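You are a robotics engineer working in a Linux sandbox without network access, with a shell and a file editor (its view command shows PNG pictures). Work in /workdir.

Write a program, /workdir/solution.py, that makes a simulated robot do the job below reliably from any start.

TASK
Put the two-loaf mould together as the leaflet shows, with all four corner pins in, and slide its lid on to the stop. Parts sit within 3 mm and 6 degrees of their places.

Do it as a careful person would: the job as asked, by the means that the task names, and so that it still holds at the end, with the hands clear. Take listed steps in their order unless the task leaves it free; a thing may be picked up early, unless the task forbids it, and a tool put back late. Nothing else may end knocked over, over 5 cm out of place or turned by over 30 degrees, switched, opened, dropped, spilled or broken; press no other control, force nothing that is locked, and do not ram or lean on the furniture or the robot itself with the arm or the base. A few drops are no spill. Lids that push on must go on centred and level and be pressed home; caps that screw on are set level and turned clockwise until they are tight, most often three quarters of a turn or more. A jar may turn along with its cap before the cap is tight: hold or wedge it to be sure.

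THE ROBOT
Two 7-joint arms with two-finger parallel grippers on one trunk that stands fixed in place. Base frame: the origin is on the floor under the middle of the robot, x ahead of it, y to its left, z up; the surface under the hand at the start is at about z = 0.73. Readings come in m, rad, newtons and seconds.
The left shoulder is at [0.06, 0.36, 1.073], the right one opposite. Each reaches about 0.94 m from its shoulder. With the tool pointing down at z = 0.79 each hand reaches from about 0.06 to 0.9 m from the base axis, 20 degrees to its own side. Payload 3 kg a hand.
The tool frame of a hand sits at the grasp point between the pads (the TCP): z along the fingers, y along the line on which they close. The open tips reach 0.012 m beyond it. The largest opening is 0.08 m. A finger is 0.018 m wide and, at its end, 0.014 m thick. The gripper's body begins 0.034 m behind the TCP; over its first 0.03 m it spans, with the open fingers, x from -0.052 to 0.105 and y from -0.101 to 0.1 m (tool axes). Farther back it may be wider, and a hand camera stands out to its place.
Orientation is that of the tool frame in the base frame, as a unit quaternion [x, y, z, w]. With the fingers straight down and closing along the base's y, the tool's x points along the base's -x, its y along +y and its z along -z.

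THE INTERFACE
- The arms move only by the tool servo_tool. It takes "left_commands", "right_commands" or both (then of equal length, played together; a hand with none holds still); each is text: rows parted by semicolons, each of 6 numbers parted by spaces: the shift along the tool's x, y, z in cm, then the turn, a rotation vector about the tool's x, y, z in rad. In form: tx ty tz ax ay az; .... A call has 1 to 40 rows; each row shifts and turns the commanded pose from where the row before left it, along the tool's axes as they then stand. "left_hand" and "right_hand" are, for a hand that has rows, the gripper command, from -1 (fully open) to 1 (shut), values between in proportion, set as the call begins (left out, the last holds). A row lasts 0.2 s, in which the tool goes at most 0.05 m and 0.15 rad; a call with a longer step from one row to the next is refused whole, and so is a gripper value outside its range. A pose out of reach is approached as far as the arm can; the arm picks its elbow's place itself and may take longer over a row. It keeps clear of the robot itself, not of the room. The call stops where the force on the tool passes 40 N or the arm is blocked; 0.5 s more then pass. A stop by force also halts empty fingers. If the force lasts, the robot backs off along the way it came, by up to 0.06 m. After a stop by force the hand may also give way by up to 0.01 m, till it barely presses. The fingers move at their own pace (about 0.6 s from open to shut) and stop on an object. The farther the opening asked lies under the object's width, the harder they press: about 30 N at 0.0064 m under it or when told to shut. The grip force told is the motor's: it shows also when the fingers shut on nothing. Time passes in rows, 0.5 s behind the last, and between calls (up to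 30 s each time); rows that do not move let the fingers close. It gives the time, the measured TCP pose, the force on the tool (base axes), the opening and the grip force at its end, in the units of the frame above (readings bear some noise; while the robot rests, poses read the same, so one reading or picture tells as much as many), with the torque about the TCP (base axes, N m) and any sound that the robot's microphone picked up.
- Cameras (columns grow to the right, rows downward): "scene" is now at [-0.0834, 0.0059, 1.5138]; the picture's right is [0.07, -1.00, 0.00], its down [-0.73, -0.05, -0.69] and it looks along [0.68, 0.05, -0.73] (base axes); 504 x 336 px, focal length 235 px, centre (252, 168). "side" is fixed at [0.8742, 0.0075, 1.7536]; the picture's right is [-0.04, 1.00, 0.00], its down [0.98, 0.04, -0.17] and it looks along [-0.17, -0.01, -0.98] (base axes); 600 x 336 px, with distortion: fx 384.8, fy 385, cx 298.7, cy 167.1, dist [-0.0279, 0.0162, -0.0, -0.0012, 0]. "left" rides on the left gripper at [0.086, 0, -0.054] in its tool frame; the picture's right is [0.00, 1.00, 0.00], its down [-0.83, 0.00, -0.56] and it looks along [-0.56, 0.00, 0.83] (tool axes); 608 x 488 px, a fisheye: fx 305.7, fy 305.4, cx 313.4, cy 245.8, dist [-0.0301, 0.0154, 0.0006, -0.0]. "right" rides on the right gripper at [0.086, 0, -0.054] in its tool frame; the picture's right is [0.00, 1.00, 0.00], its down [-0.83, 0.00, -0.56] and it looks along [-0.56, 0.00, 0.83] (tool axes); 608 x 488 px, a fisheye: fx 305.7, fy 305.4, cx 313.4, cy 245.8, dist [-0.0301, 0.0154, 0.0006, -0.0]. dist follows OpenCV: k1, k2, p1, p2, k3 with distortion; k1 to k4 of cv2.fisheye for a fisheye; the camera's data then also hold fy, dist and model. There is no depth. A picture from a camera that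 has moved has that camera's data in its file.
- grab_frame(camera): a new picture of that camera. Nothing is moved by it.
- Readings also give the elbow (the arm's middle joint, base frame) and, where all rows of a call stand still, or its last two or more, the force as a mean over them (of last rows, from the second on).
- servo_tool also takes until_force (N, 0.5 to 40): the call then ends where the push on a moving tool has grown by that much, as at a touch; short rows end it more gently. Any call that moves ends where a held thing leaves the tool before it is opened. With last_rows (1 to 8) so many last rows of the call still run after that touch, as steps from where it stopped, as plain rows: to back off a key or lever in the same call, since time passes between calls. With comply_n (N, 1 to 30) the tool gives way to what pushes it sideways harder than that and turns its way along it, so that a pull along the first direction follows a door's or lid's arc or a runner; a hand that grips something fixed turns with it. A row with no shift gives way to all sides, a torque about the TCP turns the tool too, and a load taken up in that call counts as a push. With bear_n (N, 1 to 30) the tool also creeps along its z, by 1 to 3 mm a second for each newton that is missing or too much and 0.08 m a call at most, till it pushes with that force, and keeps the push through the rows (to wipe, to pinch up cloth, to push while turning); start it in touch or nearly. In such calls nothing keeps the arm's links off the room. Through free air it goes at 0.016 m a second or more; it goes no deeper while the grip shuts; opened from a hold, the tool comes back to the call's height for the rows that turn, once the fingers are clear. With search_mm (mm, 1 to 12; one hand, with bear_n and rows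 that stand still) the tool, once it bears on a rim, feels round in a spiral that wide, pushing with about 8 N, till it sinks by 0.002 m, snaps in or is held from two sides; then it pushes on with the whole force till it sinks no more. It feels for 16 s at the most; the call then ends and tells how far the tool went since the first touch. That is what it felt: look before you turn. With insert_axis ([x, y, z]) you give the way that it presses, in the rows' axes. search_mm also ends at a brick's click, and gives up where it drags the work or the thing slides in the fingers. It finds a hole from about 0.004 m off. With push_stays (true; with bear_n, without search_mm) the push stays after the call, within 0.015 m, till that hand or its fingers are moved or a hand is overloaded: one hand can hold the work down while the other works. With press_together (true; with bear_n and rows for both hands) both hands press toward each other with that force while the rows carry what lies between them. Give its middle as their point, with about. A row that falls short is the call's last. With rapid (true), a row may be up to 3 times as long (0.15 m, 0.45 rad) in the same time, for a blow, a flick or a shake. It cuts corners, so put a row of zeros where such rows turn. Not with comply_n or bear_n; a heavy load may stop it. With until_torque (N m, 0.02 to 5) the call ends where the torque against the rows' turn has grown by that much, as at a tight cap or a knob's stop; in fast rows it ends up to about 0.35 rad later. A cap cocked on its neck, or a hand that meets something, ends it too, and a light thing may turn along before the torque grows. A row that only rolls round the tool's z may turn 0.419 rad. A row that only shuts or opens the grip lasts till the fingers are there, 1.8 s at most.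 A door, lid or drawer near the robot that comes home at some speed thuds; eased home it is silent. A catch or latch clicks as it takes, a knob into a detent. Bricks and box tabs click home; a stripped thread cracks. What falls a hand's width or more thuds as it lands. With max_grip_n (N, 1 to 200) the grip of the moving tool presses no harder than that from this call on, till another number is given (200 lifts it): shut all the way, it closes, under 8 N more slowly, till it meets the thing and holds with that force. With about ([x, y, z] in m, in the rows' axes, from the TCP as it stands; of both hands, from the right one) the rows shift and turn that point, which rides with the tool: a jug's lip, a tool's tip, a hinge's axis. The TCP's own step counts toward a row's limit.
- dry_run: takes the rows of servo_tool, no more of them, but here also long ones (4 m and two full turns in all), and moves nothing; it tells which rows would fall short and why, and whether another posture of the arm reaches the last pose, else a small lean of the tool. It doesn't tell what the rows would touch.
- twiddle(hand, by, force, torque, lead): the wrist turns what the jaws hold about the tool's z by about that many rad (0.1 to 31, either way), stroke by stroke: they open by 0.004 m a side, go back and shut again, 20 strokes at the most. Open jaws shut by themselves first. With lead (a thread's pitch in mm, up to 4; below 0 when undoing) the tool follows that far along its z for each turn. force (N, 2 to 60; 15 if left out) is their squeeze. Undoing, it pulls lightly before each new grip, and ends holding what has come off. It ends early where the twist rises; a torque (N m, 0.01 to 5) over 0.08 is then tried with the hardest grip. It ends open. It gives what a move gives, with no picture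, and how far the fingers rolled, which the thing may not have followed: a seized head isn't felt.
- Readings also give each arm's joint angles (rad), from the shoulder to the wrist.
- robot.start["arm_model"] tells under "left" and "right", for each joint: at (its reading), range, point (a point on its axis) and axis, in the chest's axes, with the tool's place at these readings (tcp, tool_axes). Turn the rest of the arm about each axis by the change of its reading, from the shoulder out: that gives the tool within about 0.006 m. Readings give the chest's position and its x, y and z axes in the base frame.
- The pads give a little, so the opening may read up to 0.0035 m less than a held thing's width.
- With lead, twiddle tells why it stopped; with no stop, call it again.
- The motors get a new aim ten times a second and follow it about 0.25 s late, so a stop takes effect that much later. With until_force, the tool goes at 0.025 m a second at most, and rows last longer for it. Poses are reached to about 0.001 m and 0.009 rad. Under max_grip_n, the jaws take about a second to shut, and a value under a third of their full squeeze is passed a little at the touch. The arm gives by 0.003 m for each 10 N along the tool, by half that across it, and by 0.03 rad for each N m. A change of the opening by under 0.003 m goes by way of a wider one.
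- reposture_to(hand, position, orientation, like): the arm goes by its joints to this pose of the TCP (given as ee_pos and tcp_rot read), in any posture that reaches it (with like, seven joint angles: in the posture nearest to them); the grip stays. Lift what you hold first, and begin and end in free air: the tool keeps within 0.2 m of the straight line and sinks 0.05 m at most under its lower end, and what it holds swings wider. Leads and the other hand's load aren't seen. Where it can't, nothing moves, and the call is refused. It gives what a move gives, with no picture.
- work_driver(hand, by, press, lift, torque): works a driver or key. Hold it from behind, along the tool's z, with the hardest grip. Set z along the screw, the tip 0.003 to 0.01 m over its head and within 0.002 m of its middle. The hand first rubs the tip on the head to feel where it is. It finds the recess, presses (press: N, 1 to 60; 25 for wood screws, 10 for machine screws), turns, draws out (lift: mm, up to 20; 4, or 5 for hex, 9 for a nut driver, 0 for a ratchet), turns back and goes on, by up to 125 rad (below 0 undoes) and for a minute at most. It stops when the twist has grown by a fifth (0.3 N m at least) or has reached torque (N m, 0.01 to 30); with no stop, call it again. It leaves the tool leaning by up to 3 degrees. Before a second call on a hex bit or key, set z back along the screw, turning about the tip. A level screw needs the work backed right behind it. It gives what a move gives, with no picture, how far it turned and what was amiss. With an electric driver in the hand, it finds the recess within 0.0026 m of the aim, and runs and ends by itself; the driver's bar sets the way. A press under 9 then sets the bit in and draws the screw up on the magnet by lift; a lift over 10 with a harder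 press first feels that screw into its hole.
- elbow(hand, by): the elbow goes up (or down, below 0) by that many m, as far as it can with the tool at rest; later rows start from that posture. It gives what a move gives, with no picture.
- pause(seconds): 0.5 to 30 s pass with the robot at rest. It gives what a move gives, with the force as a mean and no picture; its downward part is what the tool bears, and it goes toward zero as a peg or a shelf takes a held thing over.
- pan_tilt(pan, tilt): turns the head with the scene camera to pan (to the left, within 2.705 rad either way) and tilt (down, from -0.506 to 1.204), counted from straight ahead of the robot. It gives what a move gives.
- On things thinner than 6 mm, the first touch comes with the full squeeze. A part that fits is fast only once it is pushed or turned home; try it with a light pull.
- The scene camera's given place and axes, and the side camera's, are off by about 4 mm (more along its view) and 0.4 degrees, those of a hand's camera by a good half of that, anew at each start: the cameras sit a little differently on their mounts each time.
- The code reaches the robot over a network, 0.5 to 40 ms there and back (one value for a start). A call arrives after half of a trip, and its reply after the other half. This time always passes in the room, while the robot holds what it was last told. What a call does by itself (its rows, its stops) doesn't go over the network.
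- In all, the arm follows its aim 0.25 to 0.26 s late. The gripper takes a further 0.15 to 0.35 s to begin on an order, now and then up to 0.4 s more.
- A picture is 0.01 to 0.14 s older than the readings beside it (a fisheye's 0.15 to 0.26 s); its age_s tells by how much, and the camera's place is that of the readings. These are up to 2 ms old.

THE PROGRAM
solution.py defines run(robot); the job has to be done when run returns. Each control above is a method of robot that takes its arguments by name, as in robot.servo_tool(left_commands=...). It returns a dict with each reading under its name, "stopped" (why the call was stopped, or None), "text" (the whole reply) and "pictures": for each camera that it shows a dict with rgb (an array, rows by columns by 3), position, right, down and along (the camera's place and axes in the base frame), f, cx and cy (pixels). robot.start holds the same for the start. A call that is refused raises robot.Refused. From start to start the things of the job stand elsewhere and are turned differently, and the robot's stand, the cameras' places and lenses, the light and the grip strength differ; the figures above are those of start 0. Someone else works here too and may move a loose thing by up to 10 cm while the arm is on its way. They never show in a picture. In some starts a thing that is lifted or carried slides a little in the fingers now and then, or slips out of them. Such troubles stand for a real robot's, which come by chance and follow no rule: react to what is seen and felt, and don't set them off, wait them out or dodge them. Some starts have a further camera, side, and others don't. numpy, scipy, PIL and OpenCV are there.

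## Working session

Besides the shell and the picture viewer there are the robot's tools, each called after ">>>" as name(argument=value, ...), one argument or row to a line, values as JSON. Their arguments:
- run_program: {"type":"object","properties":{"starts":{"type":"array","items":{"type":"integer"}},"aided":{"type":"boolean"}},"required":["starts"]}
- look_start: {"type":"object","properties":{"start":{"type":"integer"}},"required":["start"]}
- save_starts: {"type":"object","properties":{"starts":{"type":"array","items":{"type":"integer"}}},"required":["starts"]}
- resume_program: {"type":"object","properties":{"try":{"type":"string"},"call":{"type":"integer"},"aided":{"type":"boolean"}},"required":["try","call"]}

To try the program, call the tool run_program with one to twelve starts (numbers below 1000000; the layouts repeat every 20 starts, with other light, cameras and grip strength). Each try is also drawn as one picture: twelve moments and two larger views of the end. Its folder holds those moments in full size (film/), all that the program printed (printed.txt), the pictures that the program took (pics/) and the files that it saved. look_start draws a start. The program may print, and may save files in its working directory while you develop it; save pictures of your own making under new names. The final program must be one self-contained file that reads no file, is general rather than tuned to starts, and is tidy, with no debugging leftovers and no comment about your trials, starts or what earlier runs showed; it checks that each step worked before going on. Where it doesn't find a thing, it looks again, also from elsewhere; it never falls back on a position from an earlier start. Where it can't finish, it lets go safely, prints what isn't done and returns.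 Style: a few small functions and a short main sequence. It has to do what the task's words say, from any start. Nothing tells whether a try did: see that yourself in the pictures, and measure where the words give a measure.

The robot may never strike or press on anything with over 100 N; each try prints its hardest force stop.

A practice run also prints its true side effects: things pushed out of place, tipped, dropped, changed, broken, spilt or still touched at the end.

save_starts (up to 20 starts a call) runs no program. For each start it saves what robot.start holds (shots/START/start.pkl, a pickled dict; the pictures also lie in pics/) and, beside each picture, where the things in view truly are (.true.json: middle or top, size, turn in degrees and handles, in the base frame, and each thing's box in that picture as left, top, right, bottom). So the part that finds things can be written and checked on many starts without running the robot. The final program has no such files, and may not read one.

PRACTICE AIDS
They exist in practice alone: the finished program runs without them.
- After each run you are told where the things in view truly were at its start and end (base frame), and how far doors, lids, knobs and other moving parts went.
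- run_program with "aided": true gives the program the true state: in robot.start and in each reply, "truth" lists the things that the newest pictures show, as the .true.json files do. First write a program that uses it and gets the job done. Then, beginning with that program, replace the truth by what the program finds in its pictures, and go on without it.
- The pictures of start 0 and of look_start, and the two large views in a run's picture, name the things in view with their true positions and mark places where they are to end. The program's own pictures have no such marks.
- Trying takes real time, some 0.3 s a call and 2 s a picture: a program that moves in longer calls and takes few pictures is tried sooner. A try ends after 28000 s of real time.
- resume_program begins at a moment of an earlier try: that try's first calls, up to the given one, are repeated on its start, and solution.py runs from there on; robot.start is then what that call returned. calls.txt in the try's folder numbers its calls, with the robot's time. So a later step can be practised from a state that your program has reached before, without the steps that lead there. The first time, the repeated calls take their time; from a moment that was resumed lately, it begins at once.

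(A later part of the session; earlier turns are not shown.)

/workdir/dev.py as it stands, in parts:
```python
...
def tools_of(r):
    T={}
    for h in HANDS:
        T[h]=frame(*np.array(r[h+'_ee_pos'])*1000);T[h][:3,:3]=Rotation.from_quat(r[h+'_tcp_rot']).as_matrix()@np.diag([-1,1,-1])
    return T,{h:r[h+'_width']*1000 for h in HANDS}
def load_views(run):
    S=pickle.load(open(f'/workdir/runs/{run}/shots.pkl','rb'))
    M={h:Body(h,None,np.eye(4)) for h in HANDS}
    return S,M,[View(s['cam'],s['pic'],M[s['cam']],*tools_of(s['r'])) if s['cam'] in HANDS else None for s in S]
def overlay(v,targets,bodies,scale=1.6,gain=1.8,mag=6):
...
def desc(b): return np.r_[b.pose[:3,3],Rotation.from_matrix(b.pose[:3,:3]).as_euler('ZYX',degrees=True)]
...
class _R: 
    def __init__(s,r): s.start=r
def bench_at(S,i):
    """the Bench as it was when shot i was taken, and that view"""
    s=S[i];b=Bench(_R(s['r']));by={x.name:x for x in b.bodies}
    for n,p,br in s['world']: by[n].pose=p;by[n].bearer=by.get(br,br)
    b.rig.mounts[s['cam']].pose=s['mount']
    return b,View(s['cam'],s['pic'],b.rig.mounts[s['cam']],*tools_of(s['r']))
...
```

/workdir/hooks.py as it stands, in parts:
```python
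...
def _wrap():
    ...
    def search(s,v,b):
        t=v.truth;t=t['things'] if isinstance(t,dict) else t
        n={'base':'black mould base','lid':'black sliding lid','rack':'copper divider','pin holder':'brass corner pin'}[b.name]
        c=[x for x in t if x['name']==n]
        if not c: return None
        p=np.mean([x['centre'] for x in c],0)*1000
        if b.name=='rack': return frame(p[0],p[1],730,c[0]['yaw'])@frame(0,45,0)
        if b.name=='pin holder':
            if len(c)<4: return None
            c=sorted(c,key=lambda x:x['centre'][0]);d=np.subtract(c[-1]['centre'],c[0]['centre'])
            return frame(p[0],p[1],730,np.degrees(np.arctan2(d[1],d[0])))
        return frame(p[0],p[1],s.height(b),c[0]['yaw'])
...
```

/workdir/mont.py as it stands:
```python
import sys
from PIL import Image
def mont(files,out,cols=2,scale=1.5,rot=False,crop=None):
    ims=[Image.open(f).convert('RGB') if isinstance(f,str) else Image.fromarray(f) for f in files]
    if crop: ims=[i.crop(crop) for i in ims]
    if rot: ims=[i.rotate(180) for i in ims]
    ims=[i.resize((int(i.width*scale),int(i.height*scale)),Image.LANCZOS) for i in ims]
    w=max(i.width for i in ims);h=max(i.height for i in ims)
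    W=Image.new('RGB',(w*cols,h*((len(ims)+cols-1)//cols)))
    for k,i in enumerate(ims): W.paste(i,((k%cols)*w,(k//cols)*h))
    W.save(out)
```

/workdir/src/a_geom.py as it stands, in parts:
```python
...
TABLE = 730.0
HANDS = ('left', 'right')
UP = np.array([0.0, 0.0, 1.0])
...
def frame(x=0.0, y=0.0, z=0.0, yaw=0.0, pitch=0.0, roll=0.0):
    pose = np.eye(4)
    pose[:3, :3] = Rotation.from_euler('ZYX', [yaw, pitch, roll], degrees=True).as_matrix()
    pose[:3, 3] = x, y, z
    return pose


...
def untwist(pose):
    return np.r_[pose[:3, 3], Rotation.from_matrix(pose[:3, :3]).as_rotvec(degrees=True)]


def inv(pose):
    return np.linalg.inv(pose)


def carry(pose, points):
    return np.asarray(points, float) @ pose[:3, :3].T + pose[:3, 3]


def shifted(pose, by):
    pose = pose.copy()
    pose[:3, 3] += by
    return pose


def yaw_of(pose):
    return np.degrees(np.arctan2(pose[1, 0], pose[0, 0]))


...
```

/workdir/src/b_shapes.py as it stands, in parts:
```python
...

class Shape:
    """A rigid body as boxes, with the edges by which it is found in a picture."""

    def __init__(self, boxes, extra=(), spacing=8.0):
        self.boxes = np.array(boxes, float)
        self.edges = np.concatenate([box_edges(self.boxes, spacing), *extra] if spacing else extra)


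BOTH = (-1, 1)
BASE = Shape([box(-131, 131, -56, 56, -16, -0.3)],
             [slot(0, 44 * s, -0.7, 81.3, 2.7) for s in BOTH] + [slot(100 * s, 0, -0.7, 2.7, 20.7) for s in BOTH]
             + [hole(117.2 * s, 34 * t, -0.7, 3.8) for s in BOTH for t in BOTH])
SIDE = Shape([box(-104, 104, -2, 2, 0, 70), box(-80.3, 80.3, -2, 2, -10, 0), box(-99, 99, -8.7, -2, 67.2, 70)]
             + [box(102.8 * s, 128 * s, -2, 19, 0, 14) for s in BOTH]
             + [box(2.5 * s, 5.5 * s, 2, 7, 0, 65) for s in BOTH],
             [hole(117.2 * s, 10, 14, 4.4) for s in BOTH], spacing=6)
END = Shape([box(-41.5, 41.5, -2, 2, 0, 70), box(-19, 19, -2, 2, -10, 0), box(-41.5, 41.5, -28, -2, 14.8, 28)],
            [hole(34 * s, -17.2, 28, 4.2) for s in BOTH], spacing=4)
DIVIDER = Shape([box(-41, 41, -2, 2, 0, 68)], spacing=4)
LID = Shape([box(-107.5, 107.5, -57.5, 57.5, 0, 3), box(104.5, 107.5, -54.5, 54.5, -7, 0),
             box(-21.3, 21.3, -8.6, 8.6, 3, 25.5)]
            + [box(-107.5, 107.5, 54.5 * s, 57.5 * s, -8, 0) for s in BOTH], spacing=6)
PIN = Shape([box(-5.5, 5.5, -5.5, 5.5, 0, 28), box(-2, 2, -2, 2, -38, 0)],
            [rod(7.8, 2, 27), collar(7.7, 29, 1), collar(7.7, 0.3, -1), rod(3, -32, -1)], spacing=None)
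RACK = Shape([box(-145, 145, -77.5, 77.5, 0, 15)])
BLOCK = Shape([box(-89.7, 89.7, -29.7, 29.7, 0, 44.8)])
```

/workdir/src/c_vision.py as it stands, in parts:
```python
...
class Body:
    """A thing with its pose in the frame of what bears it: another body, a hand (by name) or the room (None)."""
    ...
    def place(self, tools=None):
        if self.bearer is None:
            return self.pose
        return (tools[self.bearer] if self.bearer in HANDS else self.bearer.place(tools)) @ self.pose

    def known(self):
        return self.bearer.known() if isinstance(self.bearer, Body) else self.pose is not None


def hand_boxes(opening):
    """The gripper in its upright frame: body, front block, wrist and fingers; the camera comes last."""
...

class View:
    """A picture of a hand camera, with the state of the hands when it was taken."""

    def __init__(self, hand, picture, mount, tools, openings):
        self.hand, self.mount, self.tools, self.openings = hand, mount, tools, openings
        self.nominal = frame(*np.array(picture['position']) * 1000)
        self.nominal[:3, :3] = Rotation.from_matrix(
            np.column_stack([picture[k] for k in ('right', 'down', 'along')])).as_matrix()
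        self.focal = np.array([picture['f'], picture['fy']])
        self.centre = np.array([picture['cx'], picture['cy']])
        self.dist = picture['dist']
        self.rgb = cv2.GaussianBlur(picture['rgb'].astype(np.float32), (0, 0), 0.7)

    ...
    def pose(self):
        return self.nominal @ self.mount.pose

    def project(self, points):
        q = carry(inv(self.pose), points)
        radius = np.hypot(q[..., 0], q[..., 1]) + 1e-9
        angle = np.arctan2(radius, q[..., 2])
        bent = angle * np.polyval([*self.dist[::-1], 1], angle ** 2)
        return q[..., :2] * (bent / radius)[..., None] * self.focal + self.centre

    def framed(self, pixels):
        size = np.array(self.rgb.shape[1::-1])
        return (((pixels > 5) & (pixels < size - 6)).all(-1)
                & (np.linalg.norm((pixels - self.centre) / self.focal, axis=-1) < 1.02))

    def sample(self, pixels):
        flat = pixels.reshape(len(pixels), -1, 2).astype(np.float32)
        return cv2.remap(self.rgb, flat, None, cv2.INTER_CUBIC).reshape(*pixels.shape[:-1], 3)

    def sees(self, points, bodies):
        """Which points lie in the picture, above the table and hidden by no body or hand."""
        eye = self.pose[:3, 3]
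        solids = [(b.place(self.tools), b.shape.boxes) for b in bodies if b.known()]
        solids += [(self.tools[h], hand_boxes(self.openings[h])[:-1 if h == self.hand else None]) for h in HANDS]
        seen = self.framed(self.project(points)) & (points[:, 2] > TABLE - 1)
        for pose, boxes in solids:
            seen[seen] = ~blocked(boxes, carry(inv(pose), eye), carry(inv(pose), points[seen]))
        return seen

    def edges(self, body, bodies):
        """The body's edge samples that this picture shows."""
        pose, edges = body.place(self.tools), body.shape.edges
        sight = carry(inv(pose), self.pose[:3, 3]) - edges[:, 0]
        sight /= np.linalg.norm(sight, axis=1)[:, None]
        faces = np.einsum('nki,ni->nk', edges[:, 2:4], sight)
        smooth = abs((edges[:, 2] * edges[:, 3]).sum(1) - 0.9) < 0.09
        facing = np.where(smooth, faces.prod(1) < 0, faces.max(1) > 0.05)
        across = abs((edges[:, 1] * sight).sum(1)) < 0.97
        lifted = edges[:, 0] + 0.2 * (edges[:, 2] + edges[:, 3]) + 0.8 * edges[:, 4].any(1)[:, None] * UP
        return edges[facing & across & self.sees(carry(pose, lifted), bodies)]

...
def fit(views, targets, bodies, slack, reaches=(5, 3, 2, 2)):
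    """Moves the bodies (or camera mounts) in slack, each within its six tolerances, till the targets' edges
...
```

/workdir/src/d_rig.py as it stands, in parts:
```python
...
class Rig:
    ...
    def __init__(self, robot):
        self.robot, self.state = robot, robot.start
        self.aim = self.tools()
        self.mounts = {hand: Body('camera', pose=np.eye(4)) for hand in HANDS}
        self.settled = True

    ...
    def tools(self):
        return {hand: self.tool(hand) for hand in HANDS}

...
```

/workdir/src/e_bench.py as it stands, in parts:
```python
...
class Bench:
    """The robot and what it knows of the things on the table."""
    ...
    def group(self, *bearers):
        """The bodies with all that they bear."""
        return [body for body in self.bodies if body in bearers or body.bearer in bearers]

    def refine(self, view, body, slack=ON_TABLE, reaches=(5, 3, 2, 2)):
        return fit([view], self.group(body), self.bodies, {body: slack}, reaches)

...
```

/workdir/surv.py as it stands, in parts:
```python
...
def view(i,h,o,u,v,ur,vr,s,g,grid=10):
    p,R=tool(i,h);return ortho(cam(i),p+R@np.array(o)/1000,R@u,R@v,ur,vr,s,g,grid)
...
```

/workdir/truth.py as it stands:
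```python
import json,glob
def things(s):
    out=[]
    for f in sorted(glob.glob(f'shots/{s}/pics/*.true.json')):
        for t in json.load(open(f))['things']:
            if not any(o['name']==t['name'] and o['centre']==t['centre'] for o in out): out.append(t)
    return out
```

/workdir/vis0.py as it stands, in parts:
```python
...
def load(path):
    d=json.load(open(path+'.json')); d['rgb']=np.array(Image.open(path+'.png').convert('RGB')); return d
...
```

View /workdir/v/a.png

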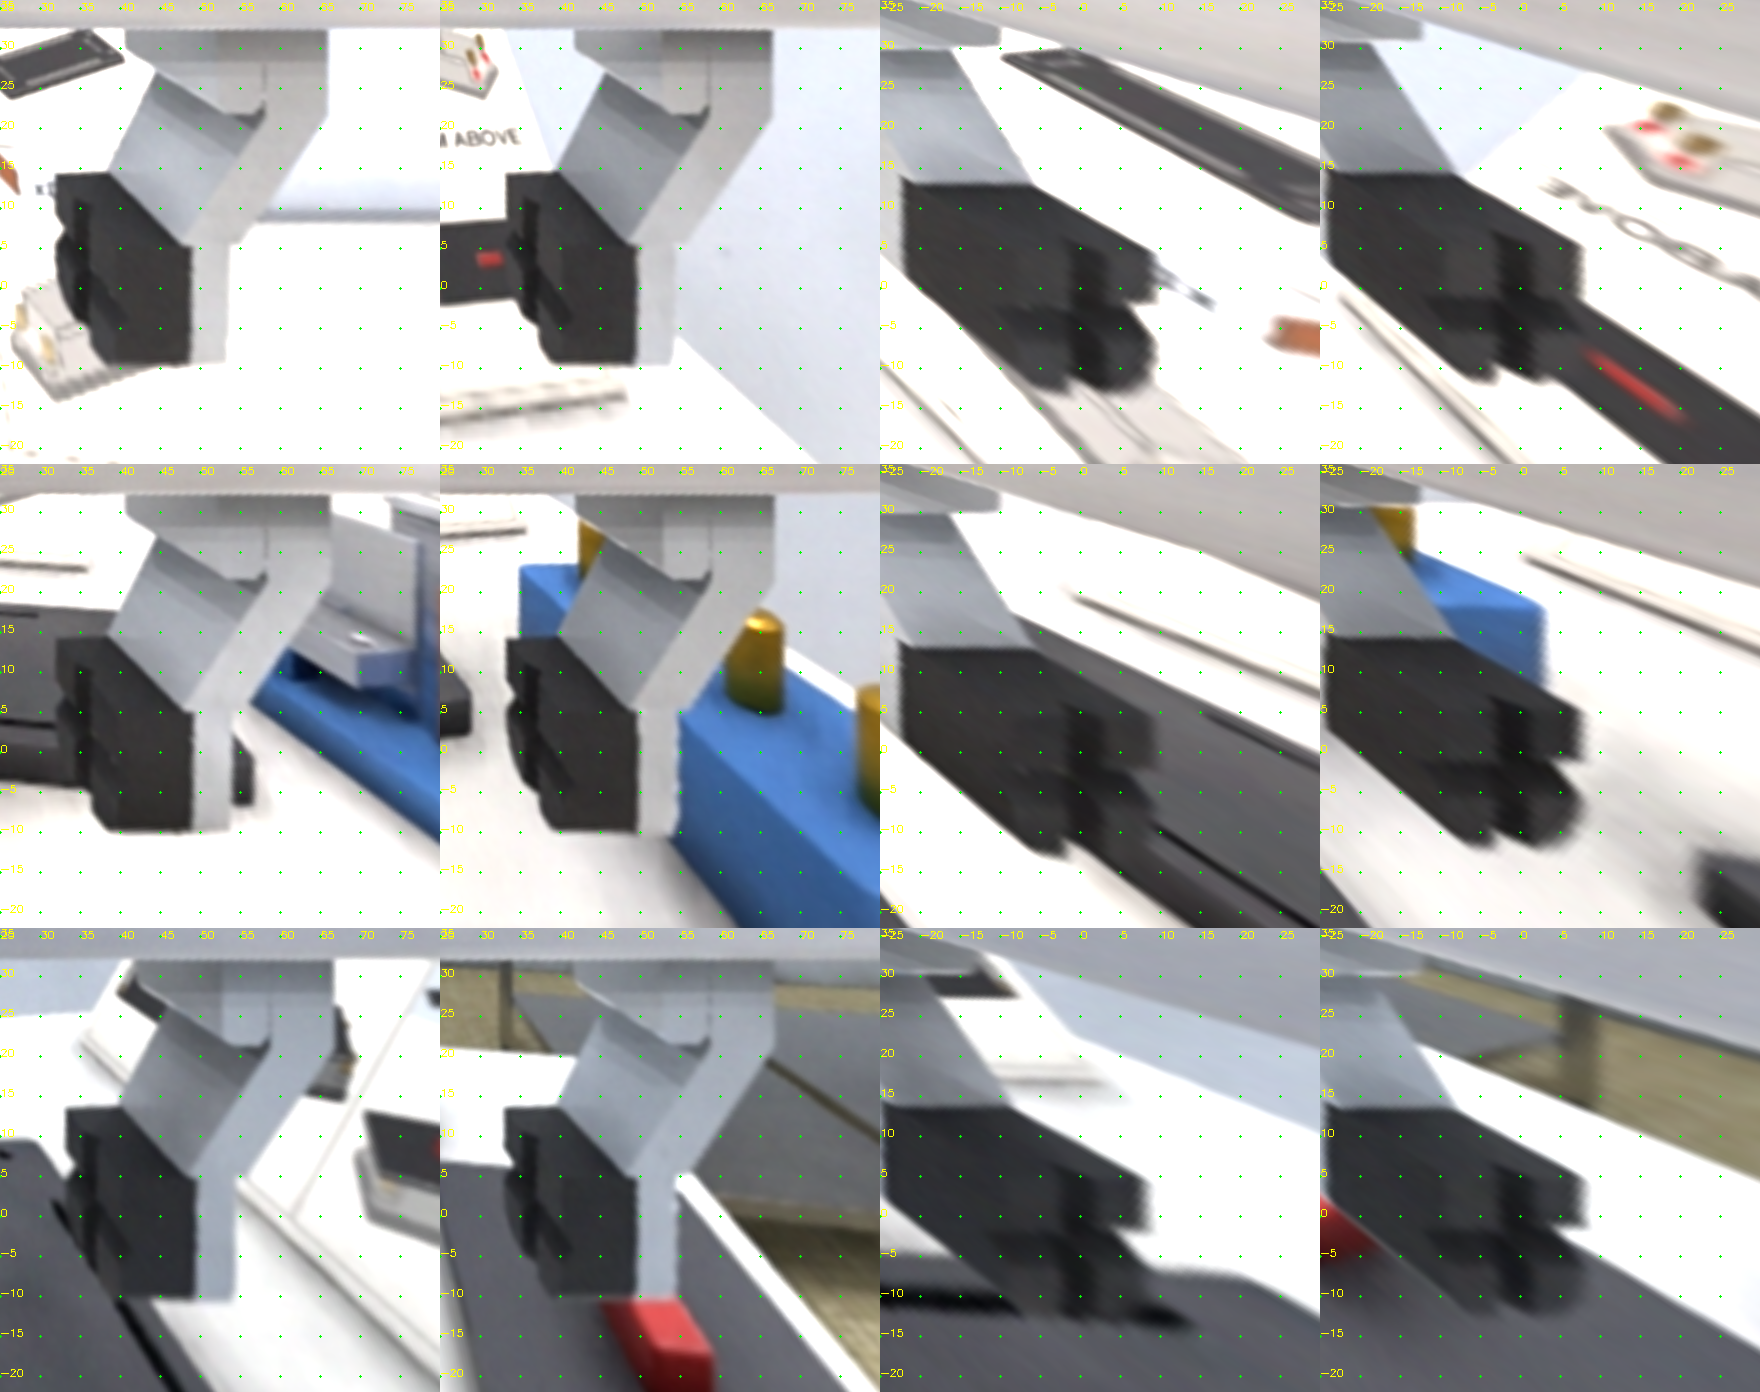

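```bash
cd /workdir; python3 - <<'E'
s=open('src/c_vision.py').read()
s=s.replace('''        self.nominal = frame(*np.array(picture['position']) * 1000)
        self.nominal[:3, :3] = Rotation.from_matrix(
            np.column_stack([picture[k] for k in ('right', 'down', 'along')])).as_matrix()
''','')
s=s.replace("return self.nominal @ self.mount.pose","return self.mount.place(self.tools)")
s=s.replace('''class View:''','''def camera_pose(picture):
    pose = frame(*np.array(picture['position']) * 1000)
    pose[:3, :3] = Rotation.from_matrix(np.column_stack([picture[k] for k in ('right', 'down', 'along')])).as_matrix()
    return pose


class View:''')
s=s.replace('''        pose, edges = body.place(self.tools), body.shape.edges
''','''        pose, edges = body.place(self.tools), body.shape.edges
        if body.shape is PADS:
            return edges
''')
open('src/c_vision.py','w').write(s)
s=open('src/d_rig.py').read()
s=s.replace("self.mounts = {hand: Body('camera', pose=np.eye(4)) for hand in HANDS}","""self.mounts = {hand: Body('camera', None, inv(self.aim[hand]) @ camera_pose(self.state['pictures'][hand]), hand)
                       for hand in HANDS}""")
open('src/d_rig.py','w').write(s)
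s=open('src/b_shapes.py').read()
s=s.replace('''class Shape:''','''def border(start, end, dark):
    """Samples of a straight border with its dark side toward dark."""
    along = np.subtract(end, start) / np.linalg.norm(np.subtract(end, start))
    return np.array([[point, along, UP, UP, dark] for point in np.linspace(start, end, 6)])


class Shape:''')
s=s.replace('''RACK = Shape(''','''PADS = Shape([], [border((-9, 49.2 * s, -8), (-9, 49.2 * s, 3.5), (0, -s, 0)) for s in BOTH]
             + [border((-7.5, 49.2 * s, 5.2), (7.5, 49.2 * s, 5.2), (0, -s, 0)) for s in BOTH]
             + [border((9, 41.5 * s, 5.2), (9, 47.5 * s, 5.2), (-1, 0, 0)) for s in BOTH]
             + [border((-9, 41.5 * s, -10.4), (-9, 47.5 * s, -10.4), (0, 0, 1)) for s in BOTH], spacing=None)
RACK = Shape(''')
open('src/b_shapes.py','w').write(s)
s=open('dev.py').read()
s=s.replace("M={h:Body(h,None,np.eye(4)) for h in HANDS}","N=frame(-85.8,0,54.2);N[:3,:3]=[[0,.8271,.5621],[1,0,0],[0,.5621,-.8271]];M={h:Body(h,None,N.copy(),h) for h in HANDS}")
s=s.replace("def __init__(s,r): s.start=r","def __init__(s,r,p): s.start=dict(r,pictures={h:p for h in HANDS})").replace("_R(s['r'])","_R(s['r'],s['pic'])")
s=s.replace("b.rig.mounts[s['cam']].pose=s['mount']","b.rig.mounts[s['cam']].pose=s['mount'] if np.linalg.norm(s['mount'][:3,3])>50 else inv(tools_of(s['r'])[0][s['cam']])@camera_pose(s['pic'])@s['mount']")
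open('dev.py','w').write(s)
E
cat > t.py <<'E'
from dev import *
for s in range(0,20,2):
    st=pickle.load(open(f'shots/{s}/start.pkl','rb'));T=tools_of(st)[0]
    print(s,[untwist(inv(T[h])@camera_pose(st['pictures'][h])) for h in HANDS],st['pictures']['left']['f'],st['pictures']['right']['f'])
S,M,V=load_views('007_start0');N=M['left'].pose.copy()
P,MM=pickle.load(open('s7fit.pkl','rb'));P.pop('blk')
sh=dict(base=BASE,lid=LID,rack=RACK,e1=END,e2=END,d=DIVIDER,s1=SIDE,s2=SIDE,block=BLOCK)
B={n:Body(n,sh.get(n,PIN),P[n]) for n in P}
for h in HANDS: M[h].pose=N@MM[h]
L=list(B.values());Vs=V[:11]+V[15:26]
T=[B[n] for n in ('base','lid','block','e1','e2','d')]
for b,z in zip(T,(746,738,730,745.6,745.6,735)): b.pose=frame(*b.pose[:2,3],z,yaw_of(b.pose))
sl={b:(3,3,0,0,0,1) for b in T}
for h in HANDS: sl[M[h]]=(3,3,3,1,1,1)
print(fit(Vs,T,L,sl,(4,3,2,2)))
for b in T: print(b.name,desc(b))
for h in HANDS: print(h,untwist(inv(N)@M[h].pose))
R=[]
for i,v in enumerate(Vs):
    keep=M[v.hand].pose
    q=fit([v],T,L,{M[v.hand]:(3,3,3,1,1,1)},(2,2,2));R.append(untwist(inv(keep)@M[v.hand].pose))
    M[v.hand].pose=keep
    pad=Body('pads',PADS,np.eye(4),v.hand)
    q=fit([v],[pad],[],{pad:(3,3,3,0,0,0)},(4,3,2,2));print(i,v.hand,round(q,2),pad.pose[:3,3],R[-1])
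print(np.std(R,0))
ims=[overlay(V[i],[Body('pads',PADS,np.eye(4),V[i].hand)],[],3,2)[900:1400,300:1600] for i in (0,17)]
mont(ims,'v/a.png',1,1,rot=True)
E
python3 t.py
```

```text
0 [array([-86.2 ,   0.1 ,  54.8 , 107.76, 107.73,  33.13]), array([-85.8 ,  -0.3 ,  53.8 , 107.77, 107.75,  33.11])] 305.7 305.7
2 [array([-86.3 ,   0.5 ,  55.2 , 107.85, 107.66,  33.12]), array([-85.7 ,  -0.6 ,  53.6 , 107.86, 107.66,  33.11])] 305.7 305.7
4 [array([-85.1 ,  -0.5 ,  54.8 , 107.86, 107.75,  33.2 ]), array([-85.3 ,   0.23,  53.8 , 107.78, 107.88,  33.22])] 305.7 305.7
6 [array([-86.1 ,   0.5 ,  54.8 , 107.76, 107.7 ,  33.17]), array([-85.9 ,  -0.2 ,  54.  , 107.78, 107.71,  33.15])] 305.7 305.7
8 [array([-85.1 ,   0.1 ,  54.9 , 107.74, 107.61,  33.27]), array([-85.4 ,   0.5 ,  53.8 , 107.76, 107.59,  33.24])] 305.7 305.7
10 [array([-86.1 ,  -0.5 ,  54.6 , 107.74, 107.79,  33.13]), array([-85.1 ,  -0.3 ,  54.1 , 107.74, 107.76,  33.11])] 305.7 305.7
12 [array([-85.  ,  -0.1 ,  54.9 , 107.75, 107.84,  33.17]), array([-85.8 ,   0.6 ,  53.6 , 107.74, 107.87,  33.15])] 305.7 305.7
14 [array([-85.1 ,  -0.17,  55.  , 107.79, 107.83,  33.36]), array([-86.1 ,   0.7 ,  53.5 , 107.88, 107.74,  33.3 ])] 305.7 305.7
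16 [array([-85.1 ,   0.5 ,  54.9 , 107.75, 107.71,  33.1 ]), array([-86.1 ,   0.3 ,  53.5 , 107.76, 107.68,  33.1 ])] 305.7 305.7
18 [array([-86.4,   0.5,  55.2, 107.8, 107.8,  33.2]), array([-85.7 ,  -0.9 ,  53.5 , 107.81, 107.8 ,  33.18])] 305.7 305.7
0.8748264692272096
base [833.87 -65.6  746.   -82.03   0.     0.  ]
lid [ 627.62 -110.99  738.    -88.29    0.      0.  ]
block [ 770.77 -277.    730.      1.17    0.      0.  ]
e1 [638.34 152.81 745.6   -6.47   0.     0.  ]
e2 [825.26 131.83 745.6   -6.41   0.     0.  ]
d [731.28 137.52 735.    -6.28   0.     0.  ]
left [ 1.11 -1.71 -3.83  0.09 -0.07 -0.06]
right [-1.17  1.76 -1.17 -0.36 -0.16  0.1 ]
0 right 0.54 [-0.11  0.29  0.47] [-0.01 -0.09 -0.19 -0.12  0.02  0.04]
1 right 0.54 [-0.11  0.29  0.46] [-0.18 -0.23 -0.05 -0.08 -0.06 -0.04]
2 right 0.58 [-0.08  0.29  0.47] [-0.1   0.12  0.   -0.02  0.02 -0.05]
3 right 0.46 [-0.12  0.27  0.57] [-0.76  0.1  -0.15  0.06  0.13  0.02]
4 right 0.54 [-0.05  0.27  0.36] [-0.02  0.49 -0.3   0.03  0.04 -0.06]
5 right 0.54 [-0.08  0.27  0.45] [-0.01  0.01 -0.31  0.05 -0.04 -0.02]
6 right 0.5 [-0.12  0.26  0.6 ] [-0.54 -0.1  -0.21 -0.05  0.16  0.13]
7 right 0.5 [-0.14  0.27  0.56] [ 0.23 -0.15 -0.22  0.03 -0.02  0.02]
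8 right 0.56 [-0.07  0.29  0.35] [-0.19  0.13  0.16  0.04  0.   -0.01]
9 right 0.54 [-0.1   0.28  0.46] [-0.58  0.15 -0.27  0.11  0.15  0.05]
10 right 0.54 [-0.12  0.28  0.47] [ 0.23 -0.96 -0.04 -0.22 -0.09  0.08]
11 left 0.62 [-0.04  0.15  0.3 ] [-0.06  0.22 -0.47  0.03 -0.    0.05]
12 left 0.56 [-0.09  0.14  0.39] [-0.34 -0.23 -0.1  -0.14  0.06  0.03]
13 left 0.54 [-0.07  0.15  0.36] [ 0.11 -0.18  0.16 -0.01 -0.   -0.05]
14 left 0.52 [-0.12  0.17  0.47] [ 0.29 -0.5  -0.07 -0.17 -0.03  0.  ]
15 left 0.52 [-0.18  0.15 -0.26] [ 0.17 -0.46 -0.44 -0.15 -0.13 -0.1 ]
16 left 0.62 [-0.1   0.18  0.29] [ 0.21 -0.03 -0.38  0.01 -0.11 -0.03]
17 left 0.52 [-0.09  0.15  0.41] [ 0.05  1.27  0.15  0.53 -0.01  0.04]
18 left 0.56 [-0.09  0.14  0.37] [ 0.2  -0.16 -0.62  0.04  0.03 -0.02]
19 left 0.52 [-0.1   0.14  0.4 ] [-0.14 -0.09 -0.22 -0.03  0.1   0.01]
20 left 0.52 [-0.11  0.15  0.43] [ 0.01  0.64 -0.61  0.24 -0.08 -0.04]
21 left 0.46 [-0.12  0.16  0.47] [ 0.19 -1.01 -0.12 -0.18 -0.08  0.06]
[0.28 0.47 0.22 0.16 0.08 0.05]
```

View /workdir/v/a.png

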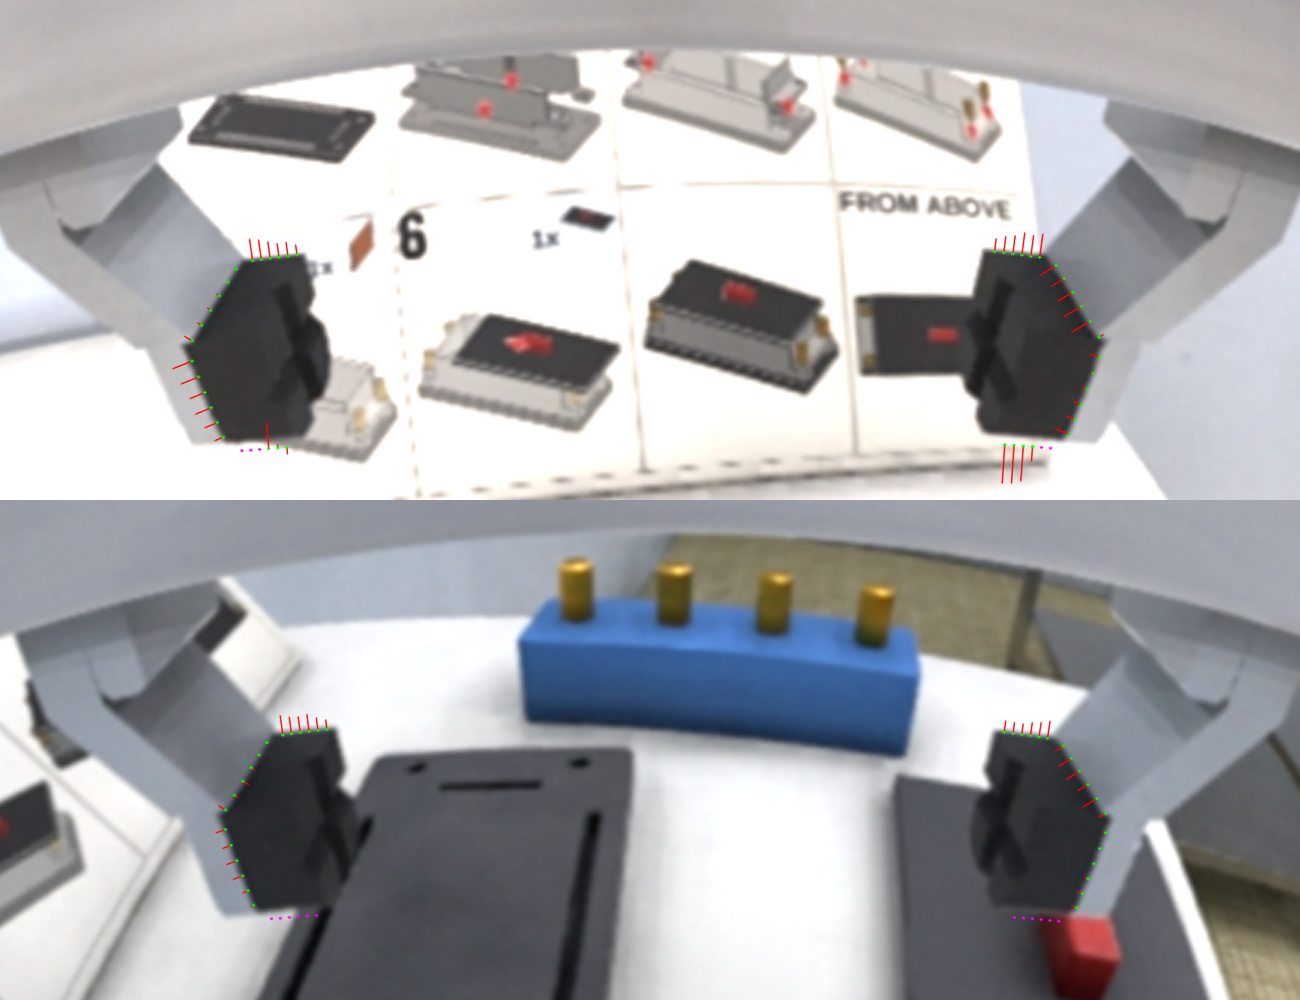

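```bash
cd /workdir; python3 - <<'E'
s=open('src/b_shapes.py').read()
i=s.index('PADS = ');j=s.index('RACK = ')
s=s[:i]+'''PADS = Shape([], [border((-9, 49.1 * s, -7.5), (-9, 49.4 * s, 3.5), (0, -s, 0)) for s in BOTH]
             + [border((-7.5, 49.2 * s, 5.4), (7.5, 49.2 * s, 5.4), (0, -s, 0)) for s in BOTH]
             + [border((9, 41.5 * s, 6.1), (9, 47 * s, 6.1), (-1, 0, 0)) for s in BOTH]
             + [border((-9, 41.5 * s, -9.2), (-9, 47 * s, -9.2), (0, 0, 1)) for s in BOTH], spacing=None)
'''+s[j:]
open('src/b_shapes.py','w').write(s)
s=open('src/c_vision.py').read()
s=s.rstrip('\n')+'''


def grain(view, xs, ys, z):
    """The picture's edges as if they lay level at height z: per cell, their direction with the angle doubled."""
    pixels = view.project(np.stack(np.broadcast_arrays(xs[:, None], ys[None], z), -1))
    flat = np.log(np.maximum(view.sample(pixels), 0) + 25)
    gx, gy = (cv2.Sobel(flat, -1, *axis) / 8 for axis in ((0, 1), (1, 0)))
    field = np.stack([(gx * gx - gy * gy).mean(2), (2 * gx * gy).mean(2)], -1)
    field /= ((gx * gx + gy * gy).mean(2) + 0.025 ** 2)[..., None]
    return cv2.GaussianBlur(field * view.framed(pixels)[..., None], (0, 0), 0.7)


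def sweep(view, body, group, area, poses, count=4, cell=3.0):
    """The likeliest places of a body with all it bears, turned as in one of the poses, anywhere in the area."""
    (x0, x1, y0, y1), margin = area, 56
    xs, ys = (np.arange(low - margin * cell, high + margin * cell, cell) for low, high in ((x0, x1), (y0, y1)))
    size, fields, found, before = (len(xs) - 2 * margin, len(ys) - 2 * margin), {}, [], body.pose
    for pose in poses:
        middle = np.array([(x0 + x1) / 2, (y0 + y1) / 2, 0])
        body.pose = shifted(pose, middle)
        total, samples = np.zeros(size, np.float32), 0
        for member in group:
            place, edges = member.place(), view.edges(member, group, anywhere=True)
            along = edges[:, 1] @ place[:3, :3].T
            level = np.flatnonzero(abs(along[:, 2]) < 0.3)[::max(len(edges) // 80, 1)]
            for (x, y, z), (u, v, _) in zip(carry(place, edges[level, 0]) - middle, along[level]):
                z = 4 * round(z / 4)
                if z not in fields:
                    fields[z] = np.moveaxis(grain(view, xs, ys, z), -1, 0).astype(np.float32, order='C')
                i, j = margin + round(x / cell), margin + round(y / cell)
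                window = fields[z][:, i:i + size[0], j:j + size[1]]
                total += np.float32(v * v - u * u) * window[0] - np.float32(2 * u * v) * window[1]
            samples += len(level)
        i, j = np.unravel_index(total.argmax(), size)
        found.append((total[i, j] / max(samples, 1), shifted(pose, (x0 + i * cell, y0 + j * cell, 0))))
    body.pose, best = before, []
    for _, pose in sorted(found, key=lambda entry: -entry[0]):
        if all(np.linalg.norm(untwist(inv(other) @ pose)) > 8 for other in best):
            best.append(pose)
    return best[:count]


'''
s=s.replace('''    def sees(self, points, bodies):
        """Which points lie in the picture, above the table and hidden by no body or hand."""
        eye = self.pose[:3, 3]
        solids = [(b.place(self.tools), b.shape.boxes) for b in bodies if b.known()]
        solids += [(self.tools[h], hand_boxes(self.openings[h])[:-1 if h == self.hand else None]) for h in HANDS]
        seen = self.framed(self.project(points)) & (points[:, 2] > TABLE - 1)
''','''    def sees(self, points, bodies, anywhere=False):
        """Which points are hidden by no body and, unless anywhere, lie in the picture and behind no hand."""
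        eye, seen = self.pose[:3, 3], points[:, 2] > TABLE - 1
        solids = [(b.place(self.tools), b.shape.boxes) for b in bodies if b.known()]
        if not anywhere:
            solids += [(self.tools[h], hand_boxes(self.openings[h])[:-1 if h == self.hand else None]) for h in HANDS]
            seen &= self.framed(self.project(points))
''').replace("def edges(self, body, bodies):","def edges(self, body, bodies, anywhere=False):").replace("self.sees(carry(pose, lifted), bodies)]","self.sees(carry(pose, lifted), bodies, anywhere)]")
open('src/c_vision.py','w').write(s)
E
cat > t.py <<'E'
from dev import *
from truth import things
class R: pass
for s in range(20):
    st=pickle.load(open(f'shots/{s}/start.pkl','rb'));r=R();r.start=st;b=Bench(r);T=things(s)
    tr=lambda n:[t for t in T if t['name']==n]
    true={}
    for B,n in((b.base,'black mould base'),(b.lid,'black sliding lid')): t=tr(n)[0];true[B]=frame(*np.array(t['centre'][:2])*1000,0,t['yaw'])
    t=tr('copper divider')[0];true[b.rack]=frame(*np.array(t['centre'][:2])*1000,0,t['yaw'])@frame(0,45)
    c=sorted(tr('brass corner pin'),key=lambda x:x['centre'][0]);d=np.subtract(c[-1]['centre'],c[0]['centre']);true[b.block]=frame(*np.mean([x['centre'][:2] for x in c],0)*1000,0,np.degrees(np.arctan2(d[1],d[0])))
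    for h,L in (('right',[(b.base,746,-90,(600,950,-250,100)),(b.lid,738,-90,(580,900,-250,100)),(b.block,730,0,(600,900,-380,-150))]),('left',[(b.rack,730,0,(620,900,80,300))])):
        v=View(h,st['pictures'][h],b.rig.mounts[h],*tools_of(st));m=b.rig.mounts[h];m0=m.pose
        if abs(v.tools[h][1,3])>500: continue
        pad=Body('pads',PADS,np.eye(4),h)
        q=fit([v],[pad],[],{m:(3,3,3,.05,.05,.05)},(14,10,6,4,3,2))
        out=f'{s} {h} pads {q:.2f} {untwist(inv(m0)@m.pose)[:3]}'
        for B,z,yaw,area in L:
            t0=time.time();C=sweep(v,B,b.group(B),area,[frame(0,0,z,yaw+a) for a in np.arange(-45,46,2.5)]);t1=time.time()-t0;Q=[]
            for c in C:
                B.pose=c;Q.append((b.refine(v,B,(15,15,0,0,0,8),(5,3,2)),B.pose))
            k=np.argmax([x[0] for x in Q]);B.pose=Q[k][1];e=untwist(inv(true[B])@B.pose)[[0,1,5]]
            out+=f'\n     {B.name} {t1:.1f}s {np.array([x[0] for x in Q])} err {e}'+(' <<<<<<<' if abs(e).max()>5 else '')
        print(out)
E
python3 t.py
```

```text
0 right pads 0.81 [-1.45  2.84 -2.05]
     base 0.6s [0.98 0.98 0.98 0.35] err [-0.83 -3.87  0.11]
     lid 0.5s [0.77 0.3  0.77 0.22] err [ 0.45 -2.9  -0.09]
     pin holder 1.1s [0.94 0.43 0.39 0.34] err [-1.99 -0.29 -0.04]
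0 left pads 0.73 [ 0.89 -1.62 -3.38]
     rack 2.2s [0.83 0.39 0.31 0.3 ] err [ 1.72 -0.88 -0.41]
1 right pads 0.73 [ 1.06  2.44 -1.  ]
     base 0.6s [0.97 0.97 0.97 0.38] err [ 1.18 -0.08  0.19]
     lid 0.5s [0.84 0.52 0.33 0.83] err [ 1.12  0.24 -0.18]
     pin holder 1.4s [0.95 0.95 0.34 0.24] err [ 0.49 -1.41  0.09]
1 left pads 0.90 [ 0.11 -0.74  2.2 ]
     rack 2.7s [0.8  0.3  0.27 0.27] err [-0.24 -1.96 -0.14]
2 right pads 0.79 [1.09 1.95 0.19]
     base 0.8s [0.97 0.97 0.97 0.43] err [ 0.21 -0.44  0.18]
     lid 0.4s [0.87 0.31 0.29 0.86] err [ 1.12 -1.06 -0.27]
     pin holder 1.2s [0.85 0.36 0.85 0.28] err [-1.07 -0.01  0.05]
2 left pads 0.77 [-0.65 -0.07 -4.13]
     rack 2.5s [0.85 0.33 0.34 0.29] err [ 0.15 -0.45 -0.02]
3 right pads 1.00 [-1.35 -1.66 -2.36]
     base 0.5s [0.92 0.92 0.92 0.29] err [0.13 1.63 0.14]
     lid 0.6s [0.89 0.5  0.3  0.88] err [ 0.03  1.81 -0.34]
     pin holder 1.3s [0.95 0.95 0.4  0.42] err [ 0.02 -0.37  0.13]
3 left pads 0.85 [ 1.57 -0.12 -1.2 ]
     rack 2.6s [0.82 0.41 0.33 0.3 ] err [-0.66  0.53 -0.03]
4 right pads 0.81 [-0.96 -0.05 -1.98]
     base 0.5s [0.98 0.83 0.3  0.29] err [ 0.61 -2.31 -0.44]
     lid 0.5s [0.75 0.48 0.18 0.74] err [ 0.5  -1.99 -0.11]
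     pin holder 1.5s [0.93 0.7  0.59 0.46] err [-2.55 -0.29 -0.02]
4 left pads 0.75 [-0.48  1.24 -4.16]
     rack 2.4s [0.79 0.28 0.24 0.25] err [-2.34 -1.67  0.35]
5 right pads 0.85 [ 1.07  0.99 -1.84]
     base 0.4s [0.97 0.97 0.98 0.35] err [ 1.23 -1.3   0.56]
     lid 0.5s [0.98 0.32 0.44 0.98] err [ 0.8  -1.8   0.39]
     pin holder 1.2s [0.81 0.65 0.55 0.32] err [-0.27 -1.23  0.24]
5 left pads 0.77 [4.02 1.79 3.14]
     rack 2.1s [0.86 0.32 0.32 0.26] err [-0.31 -0.57 -0.33]
6 right pads 0.73 [ 2.38  0.33 -3.32]
     base 0.5s [0.92 0.93 0.59 0.35] err [-1.   -1.1  -0.35]
     lid 0.5s [0.87 0.87 0.37 0.31] err [-0.6  -0.73 -0.31]
     pin holder 1.1s [0.94 0.43 0.39 0.35] err [-1.13  0.68  0.05]
6 left pads 0.79 [0.33 0.77 0.55]
     rack 2.5s [0.83 0.31 0.35 0.28] err [-0.91 -1.09  0.29]
7 right pads 0.75 [-0.1   3.12 -7.1 ]
     base 0.6s [0.89 0.9  0.89 0.3 ] err [0.43 0.39 0.03]
     lid 0.5s [0.88 0.35 0.3  0.26] err [ 0.72  0.   -0.32]
     pin holder 1.2s [0.94 0.39 0.73 0.41] err [-0.56 -0.54 -0.23]
7 left pads 0.75 [-3.12  1.92 -2.3 ]
     rack 2.4s [0.86 0.3  0.27 0.24] err [-0.34 -1.03  0.47]
8 right pads 0.75 [-0.21  1.08 -1.98]
     base 0.4s [0.93 0.93 0.28 0.29] err [ 1.48 -0.05 -0.64]
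     lid 0.6s [0.83 0.44 0.3  0.26] err [-0.13  1.19 -0.65]
     pin holder 1.2s [0.88 0.88 0.87 0.34] err [-0.98  0.23 -0.44]
8 left pads 0.69 [-0.6   0.6   2.29]
     rack 2.5s [0.86 0.28 0.3  0.25] err [ 0.76 -1.84 -0.53]
9 left pads 0.77 [-0.4  -0.92 -0.81]
     rack 2.3s [0.79 0.33 0.31 0.27] err [-1.11  0.31 -0.27]
10 right pads 0.73 [ 1.5  -0.13 -0.29]
     base 0.4s [0.97 0.96 0.61 0.3 ] err [-1.09  0.66 -0.02]
     lid 0.5s [0.97 0.66 0.65 0.24] err [0.34 0.64 0.23]
     pin holder 1.2s [0.93 0.42 0.43 0.37] err [1.06 0.25 0.15]
11 right pads 0.75 [ 2.81 -1.4   0.51]
     base 0.4s [0.92 0.92 0.92 0.41] err [ 0.55  0.05 -0.23]
     lid 0.5s [0.97 0.44 0.41 0.97] err [ 0.32  0.79 -0.81]
     pin holder 1.3s [0.94 0.94 0.35 0.28] err [-2.01 -0.55 -0.2 ]
11 left pads 0.77 [3.8  0.17 1.93]
     rack 2.3s [0.85 0.37 0.31 0.23] err [-1.06 -0.03 -0.06]
12 left pads 0.79 [-0.58 -1.28  1.12]
     rack 2.3s [0.82 0.31 0.3  0.3 ] err [-1.23 -0.65 -0.11]
13 left pads 0.75 [-1.28 -0.02 -2.42]
     rack 2.8s [0.81 0.26 0.36 0.25] err [-1.12 -0.82 -0.04]
14 right pads 0.85 [1.4  0.93 0.07]
     base 0.4s [0.96 0.96 0.3  0.26] err [-0.19 -0.9   0.27]
     lid 0.5s [0.7  0.41 0.36 0.33] err [-1.22 -0.65  0.16]
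     pin holder 1.2s [0.79 0.59 0.78 0.39] err [-0.89  0.38  0.  ]
14 left pads 0.67 [ 0.83 -3.78 -3.73]
     rack 2.5s [0.84 0.3  0.76 0.24] err [1.64 0.81 0.37]
15 left pads 0.90 [ 2.04  0.9  -0.26]
     rack 2.4s [0.84 0.33 0.42 0.34] err [ 0.66 -2.46 -0.41]
16 right pads 0.81 [-1.21  2.6  -0.03]
     base 0.5s [0.98 0.98 0.48 0.34] err [-1.02  0.41 -0.3 ]
     lid 0.5s [0.85 0.39 0.42 0.31] err [-0.01 -0.07 -0.1 ]
     pin holder 1.2s [0.97 0.42 0.41 0.68] err [-0.63 -0.33  0.01]
17 right pads 0.77 [ 1.43  1.88 -2.14]
     base 0.4s [0.99 0.99 0.42 0.36] err [2.93 1.3  0.05]
     lid 0.5s [0.75 0.18 0.26 0.33] err [ 2.07  1.7  -0.62]
     pin holder 1.2s [0.93 0.44 0.42 0.4 ] err [ 0.4  -2.67 -0.39]
17 left pads 0.73 [ 2.12 -1.18  2.1 ]
     rack 2.3s [0.84 0.34 0.32 0.32] err [-1.11 -0.41 -0.22]
18 right pads 0.98 [-1.58  0.51 -0.48]
     base 0.4s [0.95 0.95 0.28 0.26] err [-1.37 -1.44 -0.02]
     lid 0.5s [0.95 0.   0.29 0.5 ] err [-0.83 -1.66  0.45]
     pin holder 1.1s [0.88 0.36 0.35 0.32] err [-0.7   0.76  0.23]
18 left pads 0.73 [-0.77  2.2   1.5 ]
     rack 2.4s [0.86 0.32 0.29 0.22] err [-0.74 -2.43  0.01]
19 right pads 0.83 [ 0.1  -0.91 -1.7 ]
     base 0.4s [0.96 0.96 0.31 0.22] err [ 1.39 -0.1  -0.02]
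     lid 0.5s [0.98 0.46 0.51 0.37] err [ 1.53 -0.2  -0.48]
     pin holder 1.1s [0.92 0.48 0.38 0.31] err [-0.12 -0.86 -0.12]
19 left pads 0.73 [ 0.28  1.81 -2.85]
     rack 2.4s [0.81 0.28 0.23 0.22] err [-0.29 -0.95 -0.07]
```

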